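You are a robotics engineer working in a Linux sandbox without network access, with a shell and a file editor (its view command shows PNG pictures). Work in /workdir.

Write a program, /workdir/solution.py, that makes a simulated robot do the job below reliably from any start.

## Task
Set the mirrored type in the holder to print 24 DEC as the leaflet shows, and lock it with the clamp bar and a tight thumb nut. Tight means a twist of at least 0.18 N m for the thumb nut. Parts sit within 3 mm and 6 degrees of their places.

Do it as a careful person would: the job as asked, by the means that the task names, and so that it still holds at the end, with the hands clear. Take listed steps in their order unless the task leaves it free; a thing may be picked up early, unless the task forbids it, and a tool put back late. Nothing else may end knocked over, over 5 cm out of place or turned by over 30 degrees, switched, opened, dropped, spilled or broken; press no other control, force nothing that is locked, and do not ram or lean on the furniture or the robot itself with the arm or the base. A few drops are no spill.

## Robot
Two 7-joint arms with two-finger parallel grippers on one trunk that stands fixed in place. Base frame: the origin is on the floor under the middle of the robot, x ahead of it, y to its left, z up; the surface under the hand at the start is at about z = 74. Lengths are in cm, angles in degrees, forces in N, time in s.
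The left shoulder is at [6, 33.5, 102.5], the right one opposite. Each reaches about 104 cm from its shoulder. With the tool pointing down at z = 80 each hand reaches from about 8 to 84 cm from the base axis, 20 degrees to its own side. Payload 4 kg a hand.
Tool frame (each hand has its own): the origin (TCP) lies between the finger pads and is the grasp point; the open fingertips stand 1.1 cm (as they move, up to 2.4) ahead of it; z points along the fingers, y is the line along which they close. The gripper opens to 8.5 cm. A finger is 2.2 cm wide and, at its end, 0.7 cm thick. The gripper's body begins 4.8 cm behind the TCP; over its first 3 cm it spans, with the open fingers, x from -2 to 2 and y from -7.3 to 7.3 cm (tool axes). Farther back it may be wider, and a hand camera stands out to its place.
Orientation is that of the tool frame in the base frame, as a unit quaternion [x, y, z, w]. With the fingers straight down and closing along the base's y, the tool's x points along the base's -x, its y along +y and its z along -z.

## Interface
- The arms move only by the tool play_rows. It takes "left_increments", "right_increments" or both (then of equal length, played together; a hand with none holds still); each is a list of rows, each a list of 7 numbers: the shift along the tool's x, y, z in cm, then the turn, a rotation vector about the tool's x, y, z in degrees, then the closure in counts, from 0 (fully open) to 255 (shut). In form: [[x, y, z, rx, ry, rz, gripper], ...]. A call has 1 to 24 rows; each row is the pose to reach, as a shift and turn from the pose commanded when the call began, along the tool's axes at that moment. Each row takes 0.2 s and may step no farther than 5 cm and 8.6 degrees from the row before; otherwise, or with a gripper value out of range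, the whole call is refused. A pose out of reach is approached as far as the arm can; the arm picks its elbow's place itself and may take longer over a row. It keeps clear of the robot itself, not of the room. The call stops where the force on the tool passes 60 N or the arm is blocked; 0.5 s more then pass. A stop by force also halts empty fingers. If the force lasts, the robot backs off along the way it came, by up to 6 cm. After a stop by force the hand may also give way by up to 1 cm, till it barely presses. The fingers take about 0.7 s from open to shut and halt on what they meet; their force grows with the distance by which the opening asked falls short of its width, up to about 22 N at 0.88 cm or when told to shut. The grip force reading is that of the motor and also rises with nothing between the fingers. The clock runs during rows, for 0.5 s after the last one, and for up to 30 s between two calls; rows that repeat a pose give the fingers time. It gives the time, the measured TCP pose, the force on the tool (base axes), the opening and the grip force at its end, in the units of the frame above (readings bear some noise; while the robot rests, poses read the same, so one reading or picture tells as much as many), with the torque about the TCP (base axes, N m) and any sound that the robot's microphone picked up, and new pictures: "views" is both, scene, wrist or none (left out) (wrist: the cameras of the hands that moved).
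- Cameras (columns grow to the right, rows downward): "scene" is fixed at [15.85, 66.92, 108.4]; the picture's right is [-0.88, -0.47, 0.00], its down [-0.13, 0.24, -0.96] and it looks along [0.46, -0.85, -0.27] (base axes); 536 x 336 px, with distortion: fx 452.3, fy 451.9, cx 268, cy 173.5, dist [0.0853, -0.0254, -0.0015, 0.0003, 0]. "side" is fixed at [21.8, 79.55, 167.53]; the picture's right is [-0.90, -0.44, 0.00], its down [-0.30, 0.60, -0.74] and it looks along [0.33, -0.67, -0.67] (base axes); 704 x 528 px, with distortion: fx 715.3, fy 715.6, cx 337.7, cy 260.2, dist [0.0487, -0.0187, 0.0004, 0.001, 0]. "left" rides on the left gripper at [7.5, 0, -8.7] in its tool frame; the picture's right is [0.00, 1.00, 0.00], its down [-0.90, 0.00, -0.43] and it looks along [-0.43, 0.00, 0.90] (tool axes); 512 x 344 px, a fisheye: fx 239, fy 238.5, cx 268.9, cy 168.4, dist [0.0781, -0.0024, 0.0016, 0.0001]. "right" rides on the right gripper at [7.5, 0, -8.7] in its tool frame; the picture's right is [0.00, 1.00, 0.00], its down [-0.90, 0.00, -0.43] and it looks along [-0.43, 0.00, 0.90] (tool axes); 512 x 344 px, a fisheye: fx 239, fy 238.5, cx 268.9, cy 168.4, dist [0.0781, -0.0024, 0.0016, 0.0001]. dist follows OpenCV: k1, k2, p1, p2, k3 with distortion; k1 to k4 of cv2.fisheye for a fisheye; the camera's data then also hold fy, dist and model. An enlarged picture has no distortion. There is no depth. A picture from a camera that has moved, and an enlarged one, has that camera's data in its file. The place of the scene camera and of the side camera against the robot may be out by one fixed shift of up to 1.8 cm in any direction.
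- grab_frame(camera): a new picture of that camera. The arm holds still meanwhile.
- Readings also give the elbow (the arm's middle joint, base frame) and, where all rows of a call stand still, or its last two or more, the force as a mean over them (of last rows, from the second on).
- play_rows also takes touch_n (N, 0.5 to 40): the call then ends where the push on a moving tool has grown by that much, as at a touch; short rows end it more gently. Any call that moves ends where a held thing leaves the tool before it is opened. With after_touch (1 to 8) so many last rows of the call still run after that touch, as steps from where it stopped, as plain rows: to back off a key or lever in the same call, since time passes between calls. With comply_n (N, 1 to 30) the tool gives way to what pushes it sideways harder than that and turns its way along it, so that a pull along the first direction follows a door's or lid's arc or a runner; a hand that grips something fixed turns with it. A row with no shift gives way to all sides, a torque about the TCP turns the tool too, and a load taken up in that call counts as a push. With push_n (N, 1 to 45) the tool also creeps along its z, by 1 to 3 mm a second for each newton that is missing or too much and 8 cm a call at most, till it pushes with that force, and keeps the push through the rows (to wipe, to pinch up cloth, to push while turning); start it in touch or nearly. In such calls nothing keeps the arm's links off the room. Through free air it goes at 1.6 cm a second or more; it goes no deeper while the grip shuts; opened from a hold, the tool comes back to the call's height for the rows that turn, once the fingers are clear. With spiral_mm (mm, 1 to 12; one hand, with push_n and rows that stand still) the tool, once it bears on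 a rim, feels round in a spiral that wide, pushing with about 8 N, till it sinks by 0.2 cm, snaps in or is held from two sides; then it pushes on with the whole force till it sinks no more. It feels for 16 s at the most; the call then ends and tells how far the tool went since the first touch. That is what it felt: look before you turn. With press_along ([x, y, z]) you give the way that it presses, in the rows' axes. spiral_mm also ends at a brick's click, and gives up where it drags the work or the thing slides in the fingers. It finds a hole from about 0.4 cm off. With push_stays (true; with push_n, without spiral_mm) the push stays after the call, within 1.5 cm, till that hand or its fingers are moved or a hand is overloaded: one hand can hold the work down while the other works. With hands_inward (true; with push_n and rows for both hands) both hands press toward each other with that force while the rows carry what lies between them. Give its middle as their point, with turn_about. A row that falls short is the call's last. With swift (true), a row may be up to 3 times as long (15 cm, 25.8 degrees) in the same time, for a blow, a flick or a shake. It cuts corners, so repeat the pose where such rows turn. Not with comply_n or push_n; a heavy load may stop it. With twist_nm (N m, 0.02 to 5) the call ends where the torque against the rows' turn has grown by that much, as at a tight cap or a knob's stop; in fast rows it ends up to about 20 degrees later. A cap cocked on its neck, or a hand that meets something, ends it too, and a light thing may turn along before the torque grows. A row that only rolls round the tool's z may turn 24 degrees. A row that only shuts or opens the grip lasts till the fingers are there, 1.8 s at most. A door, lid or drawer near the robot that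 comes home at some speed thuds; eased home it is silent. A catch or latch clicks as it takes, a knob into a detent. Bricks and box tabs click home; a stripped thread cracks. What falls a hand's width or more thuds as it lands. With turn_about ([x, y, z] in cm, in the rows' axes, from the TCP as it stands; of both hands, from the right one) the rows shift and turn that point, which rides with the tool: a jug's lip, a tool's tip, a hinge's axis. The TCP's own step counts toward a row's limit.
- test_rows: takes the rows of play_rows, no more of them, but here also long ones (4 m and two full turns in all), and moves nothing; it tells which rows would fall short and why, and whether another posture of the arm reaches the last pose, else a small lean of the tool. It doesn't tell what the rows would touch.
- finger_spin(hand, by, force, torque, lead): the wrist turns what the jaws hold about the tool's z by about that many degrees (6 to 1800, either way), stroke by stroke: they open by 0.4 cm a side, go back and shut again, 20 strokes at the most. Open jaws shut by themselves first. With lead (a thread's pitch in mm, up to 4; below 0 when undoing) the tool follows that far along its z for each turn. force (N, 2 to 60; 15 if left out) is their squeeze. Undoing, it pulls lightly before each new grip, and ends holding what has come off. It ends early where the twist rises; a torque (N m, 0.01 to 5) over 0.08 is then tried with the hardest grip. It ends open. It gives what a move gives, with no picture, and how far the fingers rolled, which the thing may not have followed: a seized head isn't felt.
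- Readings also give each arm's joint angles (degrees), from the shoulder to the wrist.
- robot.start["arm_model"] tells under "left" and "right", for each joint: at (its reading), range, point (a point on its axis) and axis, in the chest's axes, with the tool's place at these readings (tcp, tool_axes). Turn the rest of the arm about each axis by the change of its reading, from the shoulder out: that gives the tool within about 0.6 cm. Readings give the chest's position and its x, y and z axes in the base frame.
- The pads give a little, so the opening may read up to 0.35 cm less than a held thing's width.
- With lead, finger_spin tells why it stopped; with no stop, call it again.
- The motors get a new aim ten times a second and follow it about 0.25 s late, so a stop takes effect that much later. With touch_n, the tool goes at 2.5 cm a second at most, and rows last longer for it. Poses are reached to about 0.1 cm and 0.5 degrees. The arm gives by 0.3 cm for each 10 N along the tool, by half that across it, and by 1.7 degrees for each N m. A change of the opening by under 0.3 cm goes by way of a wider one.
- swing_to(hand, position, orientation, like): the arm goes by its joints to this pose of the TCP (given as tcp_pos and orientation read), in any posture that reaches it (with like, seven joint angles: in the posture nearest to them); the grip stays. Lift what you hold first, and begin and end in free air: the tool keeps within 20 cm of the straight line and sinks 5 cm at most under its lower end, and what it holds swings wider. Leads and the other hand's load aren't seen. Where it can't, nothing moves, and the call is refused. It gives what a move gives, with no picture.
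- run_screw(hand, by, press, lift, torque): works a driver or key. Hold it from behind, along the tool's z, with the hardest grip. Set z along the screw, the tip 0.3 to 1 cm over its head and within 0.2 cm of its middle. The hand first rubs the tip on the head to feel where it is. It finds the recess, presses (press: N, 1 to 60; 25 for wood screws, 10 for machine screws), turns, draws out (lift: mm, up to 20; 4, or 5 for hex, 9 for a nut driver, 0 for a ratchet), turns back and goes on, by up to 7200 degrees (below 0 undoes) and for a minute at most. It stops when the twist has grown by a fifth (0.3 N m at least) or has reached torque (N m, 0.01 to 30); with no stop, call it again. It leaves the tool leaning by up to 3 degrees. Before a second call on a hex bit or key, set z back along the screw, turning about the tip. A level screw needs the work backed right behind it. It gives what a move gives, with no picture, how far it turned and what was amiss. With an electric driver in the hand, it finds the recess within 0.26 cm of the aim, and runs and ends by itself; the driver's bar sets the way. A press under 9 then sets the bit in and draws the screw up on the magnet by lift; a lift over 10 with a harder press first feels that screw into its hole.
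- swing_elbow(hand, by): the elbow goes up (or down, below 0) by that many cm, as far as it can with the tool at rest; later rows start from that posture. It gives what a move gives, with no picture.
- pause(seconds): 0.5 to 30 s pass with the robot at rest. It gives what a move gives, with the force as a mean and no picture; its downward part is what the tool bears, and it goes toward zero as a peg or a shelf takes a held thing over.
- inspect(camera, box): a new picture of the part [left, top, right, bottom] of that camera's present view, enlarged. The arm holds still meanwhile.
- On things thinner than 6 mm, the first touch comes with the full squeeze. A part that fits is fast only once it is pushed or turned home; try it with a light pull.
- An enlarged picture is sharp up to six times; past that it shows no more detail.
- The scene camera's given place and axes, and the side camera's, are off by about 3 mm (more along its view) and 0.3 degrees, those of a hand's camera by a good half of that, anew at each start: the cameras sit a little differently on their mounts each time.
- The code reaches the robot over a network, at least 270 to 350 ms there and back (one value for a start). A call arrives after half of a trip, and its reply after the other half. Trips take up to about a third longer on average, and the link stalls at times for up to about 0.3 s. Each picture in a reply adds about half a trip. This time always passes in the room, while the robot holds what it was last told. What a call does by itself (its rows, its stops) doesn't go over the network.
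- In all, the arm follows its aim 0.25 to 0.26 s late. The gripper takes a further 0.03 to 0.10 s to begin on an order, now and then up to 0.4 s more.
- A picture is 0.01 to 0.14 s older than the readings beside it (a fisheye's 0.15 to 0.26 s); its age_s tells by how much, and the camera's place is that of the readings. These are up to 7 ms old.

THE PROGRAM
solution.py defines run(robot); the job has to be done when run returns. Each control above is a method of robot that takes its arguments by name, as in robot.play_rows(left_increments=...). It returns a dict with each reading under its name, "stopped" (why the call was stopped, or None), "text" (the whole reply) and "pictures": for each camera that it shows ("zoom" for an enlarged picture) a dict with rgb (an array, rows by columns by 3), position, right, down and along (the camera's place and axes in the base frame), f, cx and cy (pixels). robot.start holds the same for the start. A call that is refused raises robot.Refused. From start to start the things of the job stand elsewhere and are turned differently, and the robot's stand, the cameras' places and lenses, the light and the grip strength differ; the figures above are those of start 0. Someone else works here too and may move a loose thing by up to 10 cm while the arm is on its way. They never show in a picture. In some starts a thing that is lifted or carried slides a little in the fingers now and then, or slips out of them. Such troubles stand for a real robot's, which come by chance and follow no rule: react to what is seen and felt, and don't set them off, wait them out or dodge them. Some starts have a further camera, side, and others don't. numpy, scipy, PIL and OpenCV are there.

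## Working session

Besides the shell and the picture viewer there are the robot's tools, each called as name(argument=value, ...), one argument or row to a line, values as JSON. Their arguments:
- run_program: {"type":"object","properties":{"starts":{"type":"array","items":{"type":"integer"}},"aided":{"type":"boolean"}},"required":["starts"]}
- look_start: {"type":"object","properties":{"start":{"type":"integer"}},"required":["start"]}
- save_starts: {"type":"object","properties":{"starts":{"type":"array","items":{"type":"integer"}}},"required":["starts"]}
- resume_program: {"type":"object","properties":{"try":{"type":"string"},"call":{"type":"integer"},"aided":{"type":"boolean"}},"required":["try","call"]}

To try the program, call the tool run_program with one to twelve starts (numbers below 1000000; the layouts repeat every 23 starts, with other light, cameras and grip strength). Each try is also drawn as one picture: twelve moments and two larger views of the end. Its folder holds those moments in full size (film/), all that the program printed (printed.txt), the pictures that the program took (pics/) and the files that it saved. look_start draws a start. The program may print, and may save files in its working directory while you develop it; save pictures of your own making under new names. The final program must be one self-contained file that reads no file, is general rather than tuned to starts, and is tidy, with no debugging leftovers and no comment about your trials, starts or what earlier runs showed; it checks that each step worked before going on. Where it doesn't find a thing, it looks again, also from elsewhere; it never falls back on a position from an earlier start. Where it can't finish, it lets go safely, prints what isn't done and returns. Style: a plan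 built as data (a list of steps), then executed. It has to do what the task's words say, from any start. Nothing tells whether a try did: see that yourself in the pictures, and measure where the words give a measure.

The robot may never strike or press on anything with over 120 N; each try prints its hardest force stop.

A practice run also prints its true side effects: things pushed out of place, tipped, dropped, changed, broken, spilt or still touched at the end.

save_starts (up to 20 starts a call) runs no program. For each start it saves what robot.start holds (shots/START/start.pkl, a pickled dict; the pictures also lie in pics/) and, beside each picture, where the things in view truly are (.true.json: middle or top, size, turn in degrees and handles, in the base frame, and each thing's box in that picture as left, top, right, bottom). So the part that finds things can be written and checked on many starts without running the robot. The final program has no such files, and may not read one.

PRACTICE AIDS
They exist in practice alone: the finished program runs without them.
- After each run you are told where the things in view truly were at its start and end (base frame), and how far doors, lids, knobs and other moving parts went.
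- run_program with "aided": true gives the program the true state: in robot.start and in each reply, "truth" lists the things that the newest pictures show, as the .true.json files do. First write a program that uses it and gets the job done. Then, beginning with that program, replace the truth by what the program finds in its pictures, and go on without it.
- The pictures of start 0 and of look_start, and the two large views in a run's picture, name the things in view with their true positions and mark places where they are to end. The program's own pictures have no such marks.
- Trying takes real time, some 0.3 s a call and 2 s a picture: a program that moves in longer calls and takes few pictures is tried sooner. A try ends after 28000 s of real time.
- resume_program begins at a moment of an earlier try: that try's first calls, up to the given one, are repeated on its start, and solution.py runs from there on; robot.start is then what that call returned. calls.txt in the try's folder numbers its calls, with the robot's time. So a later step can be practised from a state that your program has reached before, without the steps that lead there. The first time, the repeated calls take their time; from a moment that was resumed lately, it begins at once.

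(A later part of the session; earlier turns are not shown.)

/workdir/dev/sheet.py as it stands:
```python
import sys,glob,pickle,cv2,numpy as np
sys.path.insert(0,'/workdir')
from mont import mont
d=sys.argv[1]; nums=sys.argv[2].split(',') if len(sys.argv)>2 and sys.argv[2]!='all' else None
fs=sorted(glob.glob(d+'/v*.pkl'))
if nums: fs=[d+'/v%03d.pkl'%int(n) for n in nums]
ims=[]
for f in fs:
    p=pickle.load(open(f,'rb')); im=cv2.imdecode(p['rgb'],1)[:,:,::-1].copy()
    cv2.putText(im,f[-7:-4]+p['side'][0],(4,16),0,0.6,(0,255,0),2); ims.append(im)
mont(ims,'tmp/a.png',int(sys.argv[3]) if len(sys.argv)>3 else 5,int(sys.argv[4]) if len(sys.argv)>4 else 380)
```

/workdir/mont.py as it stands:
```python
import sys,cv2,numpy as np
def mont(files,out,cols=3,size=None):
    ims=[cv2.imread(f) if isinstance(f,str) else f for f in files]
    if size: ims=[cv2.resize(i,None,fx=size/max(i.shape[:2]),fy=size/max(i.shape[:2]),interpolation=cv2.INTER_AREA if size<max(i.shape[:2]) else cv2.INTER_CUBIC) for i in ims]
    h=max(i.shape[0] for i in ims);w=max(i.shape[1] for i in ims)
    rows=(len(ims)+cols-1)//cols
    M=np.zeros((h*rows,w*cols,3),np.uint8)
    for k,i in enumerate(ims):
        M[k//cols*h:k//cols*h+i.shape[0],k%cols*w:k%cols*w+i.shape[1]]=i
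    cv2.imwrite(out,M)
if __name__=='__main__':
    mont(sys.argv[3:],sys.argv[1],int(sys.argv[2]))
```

run_program(
  starts=[35,36,37,38,39,40,41,42,43,44,45,64],
)

```text
start 35: the program ran to its end; ended at 965 s after 421 calls; force stops 0; side effects: none; picture: runs/035_start35/film.png
truly, at the start (base frame, cm): letter c block middle [56.3, -1.1, 75.5], turned 143.0 degrees; letter d block middle [44.2, 30.2, 75.5], turned -172.0 degrees; letter e block middle [56.8, 8.6, 75.5], turned -120.0 degrees; figure two block middle [79.4, -2.5, 75.5], turned 8.0 degrees; blank spacer middle [76.7, -15.6, 75.2], turned 42.0 degrees; figure four block middle [61.8, -21.6, 76.1], turned 89.0 degrees; clamp bar middle [75.7, 13.3, 74.5], turned 74.0 degrees; thumb nut middle [54.6, -6.3, 75.3], turned -63.0 degrees; figure five block middle [60.3, -16.5, 76.1], turned -87.0 degrees; figure six block middle [66.9, -25.5, 76.1], turned -85.0 degrees; letter a block middle [60.3, 21.5, 76.1], turned -88.0 degrees; letter n block middle [60.3, 33.5, 76.1], turned -87.0 degrees
truly, at the end (base frame, cm): letter c block middle [63.8, 8.0, 77.1], turned -90.0 degrees; letter d block middle [63.8, 3.5, 77.1], turned -90.0 degrees; letter e block middle [63.8, 5.7, 77.1], turned -90.0 degrees; figure two block middle [63.8, -3.1, 77.1], turned -90.0 degrees; blank spacer middle [63.8, 1.3, 76.8], turned -90.0 degrees; figure four block middle [63.8, -0.9, 77.1], turned -90.0 degrees; clamp bar middle [66.7, 2.5, 77.1], turned -90.0 degrees; thumb nut middle [66.7, 2.5, 79.0], turned 2.0 degrees; letter n block middle [60.3, 33.5, 76.1], turned -87.0 degrees; letter a block middle [60.3, 21.5, 76.1], turned -88.0 degrees; figure six block middle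 [66.9, -25.5, 76.1], turned -85.0 degrees; figure five block middle [60.3, -16.5, 76.1], turned -87.0 degrees
Could not set the D in the holder: the left arm stopped on its way: stopped in row 11 (left hand): the held thing left the tool; the commanded pose is now the measured one.
Done: the type is set and locked.
cpu 97

start 36: the program ran to its end; ended at 900 s after 359 calls; force stops 0; side effects: none; picture: runs/035_start36/film.png
truly, at the start (base frame, cm): letter c block middle [58.3, 6.6, 75.5], turned -78.0 degrees; letter d block middle [73.2, 30.6, 75.1], turned -56.0 degrees; letter e block middle [56.2, 0.0, 75.5], turned 149.0 degrees; figure two block middle [49.2, -37.0, 75.5], turned -175.0 degrees; blank spacer middle [71.7, -24.3, 75.6], turned 136.0 degrees; figure four block middle [55.5, -27.0, 76.1], turned 30.0 degrees; clamp bar middle [75.6, -6.4, 74.5], turned 134.0 degrees; thumb nut middle [69.1, 7.3, 75.3], turned 25.0 degrees; figure five block middle [60.3, -21.5, 76.1], turned -87.0 degrees; letter a block middle [60.3, 16.5, 76.1], turned -88.0 degrees; letter n block middle [60.3, 28.5, 76.1], turned -87.0 degrees; figure six block middle [66.9, -30.5, 76.1], turned -85.0 degrees
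truly, at the end (base frame, cm): letter c block middle [63.8, 3.0, 77.1], turned -90.0 degrees; letter d block middle [63.8, -1.5, 77.1], turned -90.0 degrees; letter e block middle [63.9, 0.7, 77.1], turned -90.0 degrees; figure two block middle [63.8, -8.1, 77.1], turned -90.0 degrees; blank spacer middle [63.9, -3.7, 76.8], turned -90.0 degrees; figure four block middle [63.8, -5.9, 77.1], turned -90.0 degrees; clamp bar middle [66.7, -2.5, 77.1], turned 90.0 degrees; thumb nut middle [66.7, -2.5, 79.0], turned 32.0 degrees; letter n block middle [60.3, 28.5, 76.1], turned -87.0 degrees; figure five block middle [60.3, -21.5, 76.1], turned -87.0 degrees; figure six block middle [66.9, -30.5, 76.1], turned -85.0 degrees; letter a block middle [60.3, 16.5, 76.1], turned -88.0 degrees
Done: the type is set and locked.
cpu 81

start 37: the program ran to its end; ended at 774 s after 308 calls; force stops 0; side effects: none; picture: runs/035_start37/film.png
truly, at the start (base frame, cm): letter c block middle [65.5, 9.0, 75.5], turned 23.0 degrees; letter d block middle [48.2, 9.7, 75.5], turned 57.0 degrees; letter e block middle [54.4, -13.9, 75.5], turned -142.0 degrees; figure two block middle [70.5, -38.2, 75.5], turned -136.0 degrees; blank spacer middle [43.0, -14.7, 75.2], turned 162.0 degrees; figure four block middle [71.8, -6.0, 75.5], turned 121.0 degrees; clamp bar middle [46.9, -2.7, 74.5], turned 157.0 degrees; thumb nut middle [70.1, -12.2, 75.3], turned 28.0 degrees; figure five block middle [55.3, -21.5, 76.1], turned -87.0 degrees; figure six block middle [61.9, -30.5, 76.1], turned -85.0 degrees; letter a block middle [55.3, 16.5, 76.1], turned -88.0 degrees; letter n block middle [55.3, 28.5, 76.1], turned -87.0 degrees
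truly, at the end (base frame, cm): letter c block middle [58.9, 2.9, 77.1], turned -90.0 degrees; letter d block middle [58.8, -1.5, 77.1], turned -90.0 degrees; letter e block middle [58.8, 0.7, 77.1], turned -90.0 degrees; figure two block middle [58.8, -8.1, 77.1], turned -90.0 degrees; blank spacer middle [58.8, -3.7, 76.8], turned -90.0 degrees; figure four block middle [58.8, -5.9, 77.1], turned -90.0 degrees; clamp bar middle [61.7, -2.5, 77.1], turned -90.0 degrees; thumb nut middle [61.7, -2.5, 79.0], turned -97.0 degrees; letter n block middle [55.3, 28.5, 76.1], turned -87.0 degrees; figure five block middle [55.3, -21.5, 76.1], turned -87.0 degrees; figure six block middle [61.9, -30.5, 76.1], turned -85.0 degrees; letter a block middle [55.3, 16.5, 76.1], turned -88.0 degrees
Done: the type is set and locked.
cpu 54

start 38: the program ran to its end; ended at 921 s after 357 calls; force stops 0; side effects: none; picture: runs/035_start38/film.png
truly, at the start (base frame, cm): letter c block middle [78.2, 30.4, 75.1], turned -156.0 degrees; letter d block middle [51.9, -0.1, 75.5], turned 92.0 degrees; letter e block middle [59.4, -3.5, 75.5], turned -78.0 degrees; figure two block middle [45.5, -6.8, 75.5], turned 41.0 degrees; blank spacer middle [59.5, -37.8, 75.5], turned 80.0 degrees; figure four block middle [60.9, -9.0, 75.5], turned 19.0 degrees; clamp bar middle [81.2, -18.5, 74.5], turned -70.0 degrees; thumb nut middle [76.8, -29.7, 75.3], turned 120.0 degrees; figure five block middle [65.3, -21.5, 76.1], turned -87.0 degrees; figure six block middle [71.9, -30.5, 76.1], turned -85.0 degrees; letter a block middle [65.3, 16.5, 76.1], turned -88.0 degrees; letter n block middle [65.3, 28.5, 76.1], turned -87.0 degrees
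truly, at the end (base frame, cm): letter c block middle [68.8, 3.0, 77.1], turned -90.0 degrees; letter d block middle [68.8, -1.5, 77.1], turned -90.0 degrees; letter e block middle [68.8, 0.7, 77.1], turned -90.0 degrees; figure two block middle [68.8, -8.1, 77.1], turned -90.0 degrees; blank spacer middle [68.8, -3.7, 76.8], turned -90.0 degrees; figure four block middle [68.8, -5.9, 77.1], turned -90.0 degrees; clamp bar middle [71.7, -2.5, 77.1], turned -90.0 degrees; thumb nut middle [71.7, -2.5, 79.0], turned -123.0 degrees; letter n block middle [65.3, 28.5, 76.1], turned -87.0 degrees; figure five block middle [65.3, -21.5, 76.1], turned -87.0 degrees; figure six block middle [71.9, -30.5, 76.1], turned -85.0 degrees; letter a block middle [65.3, 16.5, 76.1], turned -88.0 degrees
Done: the type is set and locked.
cpu 79

start 39: the program ran to its end; ended at 818 s after 346 calls; force stops 0; side effects: none; picture: runs/035_start39/film.png
truly, at the start (base frame, cm): letter c block middle [47.8, 15.5, 75.5], turned -10.0 degrees; letter d block middle [75.8, 46.7, 75.5], turned 75.0 degrees; letter e block middle [71.5, 18.9, 75.5], turned 56.0 degrees; figure two block middle [61.4, -24.2, 76.1], turned -68.0 degrees; blank spacer middle [48.1, -9.5, 75.2], turned 2.0 degrees; figure four block middle [55.7, 3.5, 75.5], turned -171.0 degrees; clamp bar middle [75.6, 8.1, 74.5], turned 91.0 degrees; thumb nut middle [76.5, -5.7, 75.3], turned -161.0 degrees; letter n block middle [60.3, 38.5, 76.1], turned -87.0 degrees; figure five block middle [60.3, -11.5, 76.1], turned -87.0 degrees; letter a block middle [60.3, 26.5, 76.1], turned -88.0 degrees; figure six block middle [66.9, -20.5, 76.1], turned -85.0 degrees
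truly, at the end (base frame, cm): letter c block middle [63.8, 13.0, 77.1], turned -90.0 degrees; letter d block middle [63.8, 8.6, 77.1], turned -90.0 degrees; letter e block middle [63.8, 10.8, 77.1], turned -90.0 degrees; figure two block middle [63.8, 1.9, 77.1], turned -90.0 degrees; blank spacer middle [63.8, 6.3, 76.8], turned -90.0 degrees; figure four block middle [63.8, 4.1, 77.1], turned -90.0 degrees; clamp bar middle [66.7, 7.5, 77.1], turned 90.0 degrees; thumb nut middle [66.7, 7.5, 79.0], turned 148.0 degrees; letter n block middle [60.3, 38.5, 76.1], turned -87.0 degrees; letter a block middle [60.3, 26.5, 76.1], turned -88.0 degrees; figure six block middle [66.9, -20.5, 76.1], turned -85.0 degrees; figure five block middle [60.3, -11.5, 76.1], turned -87.0 degrees
Done: the type is set and locked.
cpu 65

start 40: the program ran to its end; ended at 1192 s after 482 calls; force stops 0; side effects: none; picture: runs/035_start40/film.png
truly, at the start (base frame, cm): letter c block middle [52.4, 14.1, 75.5], turned -148.0 degrees; letter d block middle [72.9, 10.4, 75.5], turned 148.0 degrees; letter e block middle [64.6, 20.2, 75.1], turned 150.0 degrees; figure two block middle [42.2, -21.3, 75.5], turned -72.0 degrees; blank spacer middle [49.6, -9.5, 75.6], turned -162.0 degrees; figure four block middle [67.0, -7.0, 75.5], turned -127.0 degrees; clamp bar middle [44.6, 7.0, 74.5], turned -105.0 degrees; thumb nut middle [68.1, 7.8, 75.3], turned -173.0 degrees; letter n block middle [55.3, 38.5, 76.1], turned -87.0 degrees; figure five block middle [55.3, -11.5, 76.1], turned -87.0 degrees; letter a block middle [55.3, 26.5, 76.1], turned -88.0 degrees; figure six block middle [61.9, -20.5, 76.1], turned -85.0 degrees
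truly, at the end (base frame, cm): letter c block middle [58.8, 13.0, 77.1], turned -90.0 degrees; letter d block middle [58.8, 8.5, 77.1], turned -90.0 degrees; letter e block middle [58.8, 10.7, 77.1], turned -90.0 degrees; figure two block middle [58.8, 1.9, 77.1], turned -90.0 degrees; blank spacer middle [58.8, 6.3, 76.8], turned -90.0 degrees; figure four block middle [58.8, 4.1, 77.1], turned -90.0 degrees; clamp bar middle [61.7, 7.5, 77.1], turned 90.0 degrees; thumb nut middle [61.7, 7.5, 79.0], turned 121.0 degrees; letter n block middle [55.3, 38.5, 76.1], turned -87.0 degrees; letter a block middle [55.3, 26.5, 76.1], turned -88.0 degrees; figure six block middle [61.9, -20.5, 76.1], turned -85.0 degrees; figure five block middle [55.3, -11.5, 76.1], turned -87.0 degrees
Could not lay on the clamp bar: bar is not in its place.
Could not lay on the clamp bar: the fingers did not close on bar.
Could not lay on the clamp bar: the fingers did not close on bar.
Could not lay on the clamp bar: the fingers did not close on bar.
Done: the type is set and locked.
cpu 230

start 41: the program ran to its end; ended at 864 s after 360 calls; force stops 0; side effects: none; picture: runs/035_start41/film.png
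truly, at the start (base frame, cm): letter c block middle [51.3, -2.9, 75.5], turned -2.0 degrees; letter d block middle [61.1, 13.8, 76.1], turned -142.0 degrees; letter e block middle [70.8, 14.8, 75.5], turned 1.0 degrees; figure two block middle [56.0, -31.3, 76.1], turned -60.0 degrees; blank spacer middle [41.8, -17.7, 75.2], turned -76.0 degrees; figure four block middle [47.7, -28.3, 75.1], turned 41.0 degrees; clamp bar middle [71.0, -5.6, 74.5], turned 72.0 degrees; thumb nut middle [45.6, -2.4, 75.3], turned -119.0 degrees; figure five block middle [55.3, -21.5, 76.1], turned -87.0 degrees; figure six block middle [61.9, -30.5, 76.1], turned -85.0 degrees; letter a block middle [55.3, 16.5, 76.1], turned -88.0 degrees; letter n block middle [55.3, 28.5, 76.1], turned -87.0 degrees
truly, at the end (base frame, cm): letter c block middle [58.8, 3.1, 77.1], turned -90.0 degrees; letter d block middle [58.8, -1.5, 77.1], turned -90.0 degrees; letter e block middle [58.8, 0.7, 77.1], turned -90.0 degrees; figure two block middle [58.8, -8.1, 77.1], turned -90.0 degrees; blank spacer middle [58.8, -3.7, 76.8], turned -90.0 degrees; figure four block middle [58.8, -5.9, 77.1], turned -90.0 degrees; clamp bar middle [61.7, -2.6, 77.1], turned -90.0 degrees; thumb nut middle [61.7, -2.5, 79.0], turned -30.0 degrees; letter n block middle [55.3, 28.5, 76.1], turned -87.0 degrees; figure five block middle [55.3, -21.5, 76.1], turned -87.0 degrees; figure six block middle [61.9, -30.5, 76.1], turned -85.0 degrees; letter a block middle [55.3, 16.5, 76.1], turned -88.0 degrees
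Done: the type is set and locked.
cpu 79

start 42: the program ran to its end; ended at 876 s after 360 calls; force stops 0; side effects: none; picture: runs/035_start42/film.png
truly, at the start (base frame, cm): letter c block middle [64.5, 23.7, 75.5], turned 8.0 degrees; letter d block middle [70.0, 35.7, 75.5], turned 140.0 degrees; letter e block middle [49.0, 14.8, 75.5], turned 86.0 degrees; figure two block middle [41.5, 1.3, 75.5], turned -167.0 degrees; blank spacer middle [74.4, 6.0, 75.2], turned 68.0 degrees; figure four block middle [69.1, -10.6, 75.5], turned 138.0 degrees; clamp bar middle [70.6, 19.6, 74.5], turned -83.0 degrees; thumb nut middle [66.9, 5.6, 75.3], turned 22.0 degrees; letter n block middle [55.3, 43.5, 76.1], turned -87.0 degrees; letter a block middle [55.3, 31.5, 76.1], turned -88.0 degrees; figure five block middle [55.3, -6.5, 76.1], turned -87.0 degrees; figure six block middle [61.9, -15.5, 76.1], turned -85.0 degrees
truly, at the end (base frame, cm): letter c block middle [58.8, 17.9, 77.1], turned -90.0 degrees; letter d block middle [58.8, 13.5, 77.1], turned -90.0 degrees; letter e block middle [58.8, 15.7, 77.1], turned -90.0 degrees; figure two block middle [58.8, 6.9, 77.1], turned -90.0 degrees; blank spacer middle [58.8, 11.3, 76.8], turned -90.0 degrees; figure four block middle [58.8, 9.1, 77.1], turned -90.0 degrees; clamp bar middle [61.7, 12.5, 77.1], turned 90.0 degrees; thumb nut middle [61.7, 12.5, 79.0], turned -149.0 degrees; letter n block middle [55.3, 43.5, 76.1], turned -87.0 degrees; letter a block middle [55.3, 31.5, 76.1], turned -88.0 degrees; figure six block middle [61.9, -15.5, 76.1], turned -85.0 degrees; figure five block middle [55.3, -6.5, 76.1], turned -87.0 degrees
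Could not set the E in the holder: the fingers did not close on E.
Done: the type is set and locked.
cpu 66

start 43: the program ran to its end; ended at 840 s after 343 calls; force stops 0; side effects: none; picture: runs/035_start43/film.png
truly, at the start (base frame, cm): letter c block middle [43.1, 7.5, 75.5], turned 15.0 degrees; letter d block middle [51.2, 21.4, 76.1], turned -1.0 degrees; letter e block middle [77.9, 20.6, 75.5], turned 33.0 degrees; figure two block middle [50.3, -42.6, 75.5], turned -160.0 degrees; blank spacer middle [46.8, -33.2, 75.2], turned -66.0 degrees; figure four block middle [49.3, -6.1, 75.5], turned 170.0 degrees; clamp bar middle [70.4, -22.8, 74.5], turned 102.0 degrees; thumb nut middle [49.9, -0.7, 75.3], turned 62.0 degrees; letter a block middle [55.3, 16.5, 76.1], turned -88.0 degrees; letter n block middle [55.3, 28.5, 76.1], turned -87.0 degrees; figure five block middle [55.3, -21.5, 76.1], turned -87.0 degrees; figure six block middle [61.9, -30.5, 76.1], turned -85.0 degrees; leaflet middle [89.2, -8.0, 87.3], turned -88.0 degrees
truly, at the end (base frame, cm): letter c block middle [58.8, 3.0, 77.1], turned -90.0 degrees; letter d block middle [58.8, -1.5, 77.1], turned -90.0 degrees; letter e block middle [58.8, 0.7, 77.1], turned -90.0 degrees; figure two block middle [58.8, -8.1, 77.1], turned -90.0 degrees; blank spacer middle [58.8, -3.7, 76.8], turned -90.0 degrees; figure four block middle [58.8, -5.9, 77.1], turned -90.0 degrees; clamp bar middle [61.7, -2.5, 77.1], turned 90.0 degrees; thumb nut middle [61.7, -2.5, 79.0], turned -30.0 degrees; letter n block middle [55.3, 28.5, 76.1], turned -87.0 degrees; figure six block middle [61.9, -30.5, 76.1], turned -85.0 degrees; figure five block middle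 [55.3, -21.5, 76.1], turned -87.0 degrees; letter a block middle [55.3, 16.5, 76.1], turned -88.0 degrees
Could not lay on the clamp bar: the fingers did not close on bar.
Done: the type is set and locked.
cpu 66

start 44: the program ran to its end; ended at 872 s after 355 calls; force stops 0; side effects: none; picture: runs/035_start44/film.png
truly, at the start (base frame, cm): letter c block middle [72.3, 41.6, 75.5], turned -148.0 degrees; letter d block middle [71.4, 33.2, 75.5], turned 113.0 degrees; letter e block middle [79.0, 30.3, 75.5], turned 163.0 degrees; figure two block middle [51.9, -34.7, 75.5], turned -138.0 degrees; blank spacer middle [36.0, -23.7, 75.2], turned 167.0 degrees; figure four block middle [54.1, -0.3, 75.5], turned 79.0 degrees; clamp bar middle [43.3, 11.2, 74.5], turned 155.0 degrees; thumb nut middle [47.8, 20.7, 75.3], turned 158.0 degrees; letter n block middle [55.3, 38.5, 76.1], turned -87.0 degrees; letter a block middle [55.3, 26.5, 76.1], turned -88.0 degrees; figure five block middle [55.3, -11.5, 76.1], turned -87.0 degrees; figure six block middle [61.9, -20.5, 76.1], turned -85.0 degrees
truly, at the end (base frame, cm): letter c block middle [58.8, 12.9, 77.1], turned -90.0 degrees; letter d block middle [58.8, 8.5, 77.1], turned -90.0 degrees; letter e block middle [58.8, 10.7, 77.1], turned -90.0 degrees; figure two block middle [58.8, 1.9, 77.1], turned -90.0 degrees; blank spacer middle [58.8, 6.3, 76.8], turned -90.0 degrees; figure four block middle [58.8, 4.1, 77.1], turned -90.0 degrees; clamp bar middle [61.7, 7.5, 77.1], turned -90.0 degrees; thumb nut middle [61.7, 7.5, 79.0], turned 2.0 degrees; letter n block middle [55.3, 38.5, 76.1], turned -87.0 degrees; letter a block middle [55.3, 26.5, 76.1],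 turned -88.0 degrees; figure six block middle [61.9, -20.5, 76.1], turned -85.0 degrees; figure five block middle [55.3, -11.5, 76.1], turned -87.0 degrees
Could not set the C in the holder: C slipped out of the fingers.
Done: the type is set and locked.
cpu 76

start 45: the program ran to its end; ended at 738 s after 301 calls; force stops 0; side effects: none; picture: runs/035_start45/film.png
truly, at the start (base frame, cm): letter c block middle [55.0, 7.9, 75.5], turned 34.0 degrees; letter d block middle [57.4, 18.1, 75.5], turned -82.0 degrees; letter e block middle [54.6, 32.9, 75.9], turned 107.0 degrees; figure two block middle [58.6, -23.6, 75.8], turned -162.0 degrees; blank spacer middle [52.3, -0.1, 75.2], turned 155.0 degrees; figure four block middle [66.1, -1.9, 75.9], turned -33.0 degrees; clamp bar middle [76.2, 11.2, 74.5], turned 88.0 degrees; thumb nut middle [52.0, 20.8, 75.3], turned 173.0 degrees; letter n block middle [60.3, 43.5, 76.1], turned -87.0 degrees; letter a block middle [60.3, 31.5, 76.1], turned -88.0 degrees; figure five block middle [60.3, -6.5, 76.1], turned -87.0 degrees; figure six block middle [66.9, -15.5, 76.1], turned -85.0 degrees
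truly, at the end (base frame, cm): letter c block middle [63.8, 17.9, 77.1], turned -90.0 degrees; letter d block middle [63.8, 13.5, 77.1], turned -90.0 degrees; letter e block middle [63.8, 15.7, 77.1], turned -90.0 degrees; figure two block middle [63.8, 6.9, 77.1], turned -90.0 degrees; blank spacer middle [63.8, 11.3, 76.8], turned -90.0 degrees; figure four block middle [63.8, 9.1, 77.1], turned -90.0 degrees; clamp bar middle [66.7, 12.5, 77.1], turned -90.0 degrees; thumb nut middle [66.7, 12.5, 79.0], turned 174.0 degrees; letter n block middle [60.3, 43.5, 76.1], turned -87.0 degrees; letter a block middle [60.3, 31.5, 76.1], turned -88.0 degrees; figure six block middle [66.9, -15.5, 76.1], turned -85.0 degrees; figure five block middle [60.3, -6.5, 76.1], turned -87.0 degrees
Done: the type is set and locked.
cpu 59

start 64: the program ran to its end; ended at 975 s after 413 calls; force stops 0; side effects: none; picture: runs/035_start64/film.png
truly, at the start (base frame, cm): letter c block middle [51.3, -2.9, 75.5], turned -2.0 degrees; letter d block middle [61.1, 13.8, 76.1], turned -142.0 degrees; letter e block middle [70.8, 14.8, 75.5], turned 1.0 degrees; figure two block middle [56.0, -31.3, 76.1], turned -60.0 degrees; blank spacer middle [41.8, -17.7, 75.2], turned -76.0 degrees; figure four block middle [47.7, -28.3, 75.1], turned 41.0 degrees; clamp bar middle [71.0, -5.6, 74.5], turned 72.0 degrees; thumb nut middle [45.6, -2.4, 75.3], turned -119.0 degrees; letter a block middle [55.3, 16.5, 76.1], turned -88.0 degrees; letter n block middle [55.3, 28.5, 76.1], turned -87.0 degrees; figure five block middle [55.3, -21.5, 76.1], turned -87.0 degrees; figure six block middle [61.9, -30.5, 76.1], turned -85.0 degrees; leaflet middle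 [86.4, 2.7, 87.3], turned -90.0 degrees
truly, at the end (base frame, cm): letter c block middle [58.8, 2.9, 77.1], turned -90.0 degrees; letter d block middle [58.8, -1.5, 77.1], turned -90.0 degrees; letter e block middle [58.8, 0.7, 77.1], turned -90.0 degrees; figure two block middle [58.8, -8.1, 77.1], turned -90.0 degrees; blank spacer middle [58.8, -3.7, 76.8], turned -90.0 degrees; figure four block middle [58.8, -5.9, 77.1], turned -90.0 degrees; clamp bar middle [61.7, -2.5, 77.1], turned 90.0 degrees; thumb nut middle [61.7, -2.5, 79.0], turned -150.0 degrees; letter n block middle [55.3, 28.5, 76.1], turned -87.0 degrees; figure five block middle [55.3, -21.5, 76.1], turned -87.0 degrees; figure six block middle [61.9, -30.5, 76.1], turned -85.0 degrees; letter a block middle [55.3, 16.5, 76.1], turned -88.0 degrees
Could not tighten the thumb nut: the right arm stopped on its way: stopped in row 9 (right hand): the held thing left the tool; the commanded pose is now the measured one.
Done: the type is set and locked.
cpu 87
```

```bash
cd /workdir; cp tmp/final_v2.py solution.py; sed -n '/measure bar/,$p' runs/035_start40/log.txt | grep -v -e glyph -e 'seat [24sDEC]' | cut -c1-200; for s in 42 43; do echo == $s; grep -B6 -A6 "did not close" runs/035_start$s/log.txt | cut -c1-200; done
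```

```text
   measure bar 102 [44.58  6.98 74.61] moved [-0.02  0.01  0.01] [-0.  1.  0.] q 0.91 1.0
   pick bar left final tool [1.2  0.   2.57] lean 0 cost 2 open 5.779999999999999 yaw 75 [ 46.  34.  34. -73.] 0.5
   settle [-0.18  0.08  0.06] [-0.1 -0.2 -0.3]
   settle [-0.04  0.03  0.09] [-0.1  0.  -0.2]
   shut 3.79 arm error [-0.16 -0.02  0.06] [ 0.99 -0.09  1.58]
   firm/loose 0.83 0.9
   in hand 105 [0.01 0.   0.01] [ 0.  -0.1 -0. ] q 0.83 0.87 w 3.79
   feed [ 0.   -0.    5.12] left [-0.06 -0.12 -0.05] F [ 0.3  0.  -4.6] None
   settle [ 0.1  -0.06  0.05] [ 0.1 -0.3 -0.3]
   settle [-0.09  0.09 -0.04] [-0.2  0.5  0.3]
   settle [0.04 0.02 0.07] [ 0.3 -0.  -0.3]
   feed [ 0.   -0.    3.87] left [-0.   -0.02  0.55] F [ 0.9  1.6 -2.1] stopped in row 10 (left hand):
   feed [ 0.   -0.    3.87] left [-0.01 -0.03  0.46] F [ 1.1  3.3 -2.1] stopped in row 5 (left hand): 
   feed [ 0.   -0.    3.87] left [-0.   -0.03  0.4 ] F [-0.1  4.1 -2.4] stopped in row 4 (left hand): 
   seat bar 106 [0.06 0.05 1.72] [-0.2  0.3 -0. ] miss 1.76 q 0.39 1.0
Could not lay on the clamp bar: bar is not in its place.
   seen 109 bar [61.6  7.4 77.1] 0.68 0.75
   on holder bar 110 [61.7  7.4 78.3] [0.08 0.12 0.99] 0.73 1.0
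   measure bar 113 [61.71  7.45 78.4 ] moved [0.03 0.02 0.09] [-3. -0.  0.] q 0.88 1.0
   measure bar 116 [61.72  7.5  78.33] moved [ 0.01  0.05 -0.06] [-2. -0.  0.] q 0.86 1.0
   pick bar left stage tool [-0.84  0.    3.16] lean 8 cost 14 open 5.779999999999999 yaw 91 [ 62.  61.  61. -67.] 0.5
   settle [ 0.03 -0.07 -0.  ] [ 0.1  0.  -0.1]
   shut 2.05 arm error [-0.77 -0.01  0.4 ] [-9.29  1.97  5.91]
Could not lay on the clamp bar: the fingers did not close on bar.
   seen 120 nut [68.4  7.8 75.5] 0.73 1.0
   seen 121 bar [61.8  7.4 77.1] 0.62 1.0
   on holder bar 122 [61.7  7.5 78.2] [0.09 0.13 0.99] 0.62 1.0
   measure bar 125 [61.69  7.44 78.3 ] moved [-0.03 -0.03  0.14] [-0.  0.  0.] q 0.79 1.0
   measure bar 128 [61.73  7.49 78.33] moved [0.04 0.05 0.03] [-5. -0. -0.] q 0.89 0.86
   pick bar left stage tool [-0.84  0.    3.16] lean 8 cost 14 open 5.779999999999999 yaw 91 [ 63.  62.  62. -67.] 0.5
   settle [-0.1  -0.02  0.03] [ 0.2 -0.1 -0.3]
   settle [ 0.13 -0.08  0.09] [ 0.1 -0.2 -0.3]
   settle [ 0.02  0.04 -0.03] [ 0.2 -0.1 -0.3]
   shut 1.39 arm error [-1.08 -0.28  0.44] [-12.49   2.38   8.08]
Could not lay on the clamp bar: the fingers did not close on bar.
   seen 132 nut [68.4  7.8 75.5] 0.7 1.0
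   seen 133 bar [61.7  7.4 77.1] 0.63 1.0
   on holder bar 134 [61.7  7.5 78.1] [0.09 0.14 0.99] 0.57 1.0
   measure bar 137 [61.71  7.48 78.32] moved [-0.02  0.01  0.21] [-4.  0.  0.] q 0.87 1.0
   measure bar 140 [61.7   7.47 78.35] moved [-0.01 -0.01  0.03] [-2. -0.  0.] q 0.89 0.91
   pick bar left stage tool [-0.84  0.    3.16] lean 8 cost 14 open 5.779999999999999 yaw 91 [ 63.  62.  61. -66.] 0.5
   settle [-0.07 -0.16  0.28] [ 0.4  0.  -0.2]
   settle [ 0.04  0.14 -0.  ] [ 0.4  0.  -0.3]
   settle [ 0.01  0.07 -0.11] [-0.1  0.2  0.2]
   shut 2.03 arm error [-0.76  0.01  0.34] [-10.65   2.23   5.93]
Could not lay on the clamp bar: the fingers did not close on bar.
   seen 144 nut [68.4  7.8 75.5] 0.71 1.0
   seen 145 bar [61.7  7.6 77.2] 0.84 1.0
   on holder bar 146 [61.6  7.5 77.2] [ 0.01 -0.03  1.  ] 0.7 0.74
   seat bar 149 [ 0.07 -0.    0.06] [ 0.1 -0.2 -0.2] miss 0.09 q 0.81 1.0
   measure nut 151 [68.1   7.79 75.33] moved [-0.3   0.03 -0.16] [  0. -15.  -0.] q 0.81 1.0
   measure nut 154 [68.08  7.79 75.32] moved [-0.02  0.   -0.01] [ 0. -0. -0.] q 0.81 1.0
   pick nut left final tool [0.   0.   3.53] lean 0 cost 0 open 4.7 yaw 172 [67. 67. 67. 15.] 0.5
   settle [-0.09  0.02  0.04] [-0.2  0.1  0.2]
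   settle [0.01 0.12 0.01] [-0.2  0.1  0.2]
   settle [ 0.13 -0.04 -0.08] [-0.2  0.1  0.2]
   settle [ 0.07 -0.07  0.05] [-0.2  0.1  0.2]
   shut 2.68 arm error [ 0.03  0.09 -0.04] [-0.07 -0.13  0.21]
   firm/loose 0.68 0.69
   in hand 157 [0.   0.   0.01] [0. 0. 0.] q 0.68 0.95 w 2.68
   feed [ 0.   -0.    5.15] left [ 0.13 -0.04 -0.  ] F [-0.   0.   0.3] None
   settle [ 0.09 -0.1   0.  ] [-0.1 -0.   0. ]
   settle [-0.04  0.09 -0.02] [-0.1 -0.   0. ]
   settle [-0.09 -0.06 -0.04] [-0.1 -0.   0. ]
   settle [-0.01  0.01 -0.05] [-0.1 -0.   0. ]
   feed [0.   0.   3.95] left [-0.   -0.03  0.29] F [-0.6 -0.1  0.7] stopped in row 10 (left hand):
   feed [0.   0.   3.95] left [-0.   -0.03  0.29] F [-1.   1.4  3.3] None
   measure nut 158 [61.66  7.55 79.56] moved [-0.02  0.03 -0.04] [-2. -2.  0.] q 0.79 1.0
   settle [-0.15 -0.01 -0.11] [-0.2  0.1  0. ]
   settle [0.04 0.07 0.02] [-0.2  0.1  0. ]
   spin 900.0 6 None [-0.01  0.03  7.94]
   spin 900.0 6 None [-0.02  0.04  7.68]
   spin 373.0 5 the twist at the wrist rose to the torque asked for [-0.04  0.06  7.68]
   spin 1.0 2 the twist at the wrist rose to the torque asked for [-0.05  0.04  7.7 ]
   seat nut 161 [-0.02  0.01 -0.  ] [-0.  0. -0.] miss 0.02 q 0.65 1.0
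Done: the type is set and locked.
cpu 230
== 42
   glyph D [(1.77, 'D'), (1.17, 'C'), (1.0, '6')]
   measure E 71 [49.01 14.78 75.34] moved [-0.   -0.1  -0.14] [ 1. -1. -0.] q 0.89 1.0
   glyph E [(1.79, 'E'), (1.11, 'C'), (1.0, '6')]
   pick E left final tool [-0.25  0.    3.69] lean 0 cost 2 open 4.4 yaw -94 [ 48.  37.  37. 111.] 0.5
   settle [-0.01 -0.    0.04] [-0.2  0.1 -0.1]
   shut 0.01 arm error [ 0.    0.13 -0.04] [-0.08  0.04 -0.17]
Could not set the E in the holder: the fingers did not close on E.
   seen 75 E [45.1 20.4 75.5] 0.84 1.0
   seat 2 76 [-0.    0.09  0.01] [0.3 0.  0.1] miss 0.09 q 0.83 0.47
   seat 4 76 [-0.    0.09  0.02] [0.5 0.1 0.1] miss 0.09 q 0.78 0.63
   seat spacer 76 [0.03 0.09 0.01] [ 0.3  0.  -0. ] miss 0.09 q 0.88 0.51
   seat D 76 [0.   0.08 0.01] [0.4 0.1 0.1] miss 0.08 q 0.86 1.0
   measure E 78 [45.04 20.37 75.42] moved [-0.05 -0.01 -0.08] [0. 0. 0.] q 0.9 1.0
== 43
   seat C 88 [-0.04  0.03  0.02] [ 0.3 -0.   0.1] miss 0.04 q 0.88 0.55
   measure bar 90 [ 70.42 -22.83  74.6 ] moved [0.01 0.01 0.04] [ 1. -1. -0.] q 0.92 1.0
   pick bar right final tool [1.2  0.   2.57] lean 0 cost 2 open 5.779999999999999 yaw -78 [66. 63. 63. 92.] 0.5
   settle [0.07 0.05 0.17] [-0.1 -0.2  0. ]
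   settle [0.03 0.03 0.01] [-0.2 -0.1  0. ]
   shut 0.0 arm error [-0.07 -0.02  0.03] [0.2  0.27 0.51]
Could not lay on the clamp bar: the fingers did not close on bar.
   seen 94 bar [ 72.  -29.4  74.6] 0.94 1.0
   seat 2 95 [ 0.06 -0.02 -0.04] [ 0.2 -0.   0. ] miss 0.06 q 0.65 0.55
   seat 4 95 [ 0.    0.05 -0.02] [-0.1  0.1  0.1] miss 0.05 q 0.68 0.63
   seat spacer 95 [ 0.01 -0.03 -0.  ] [-0.1 -0.1 -0. ] miss 0.03 q 0.72 0.51
   seat D 95 [ 0.03 -0.03 -0.06] [-0.  -0.1  0. ] miss 0.07 q 0.82 0.57
   seat E 95 [ 0.04 -0.04 -0.02] [-0.  -0.   0.1] miss 0.04 q 0.72 0.55
```

```bash
cd /workdir && python dev/sheet.py runs/035_start40 105,106,107,110,111,112,116,118 4 380
```

```text
(no output)
```

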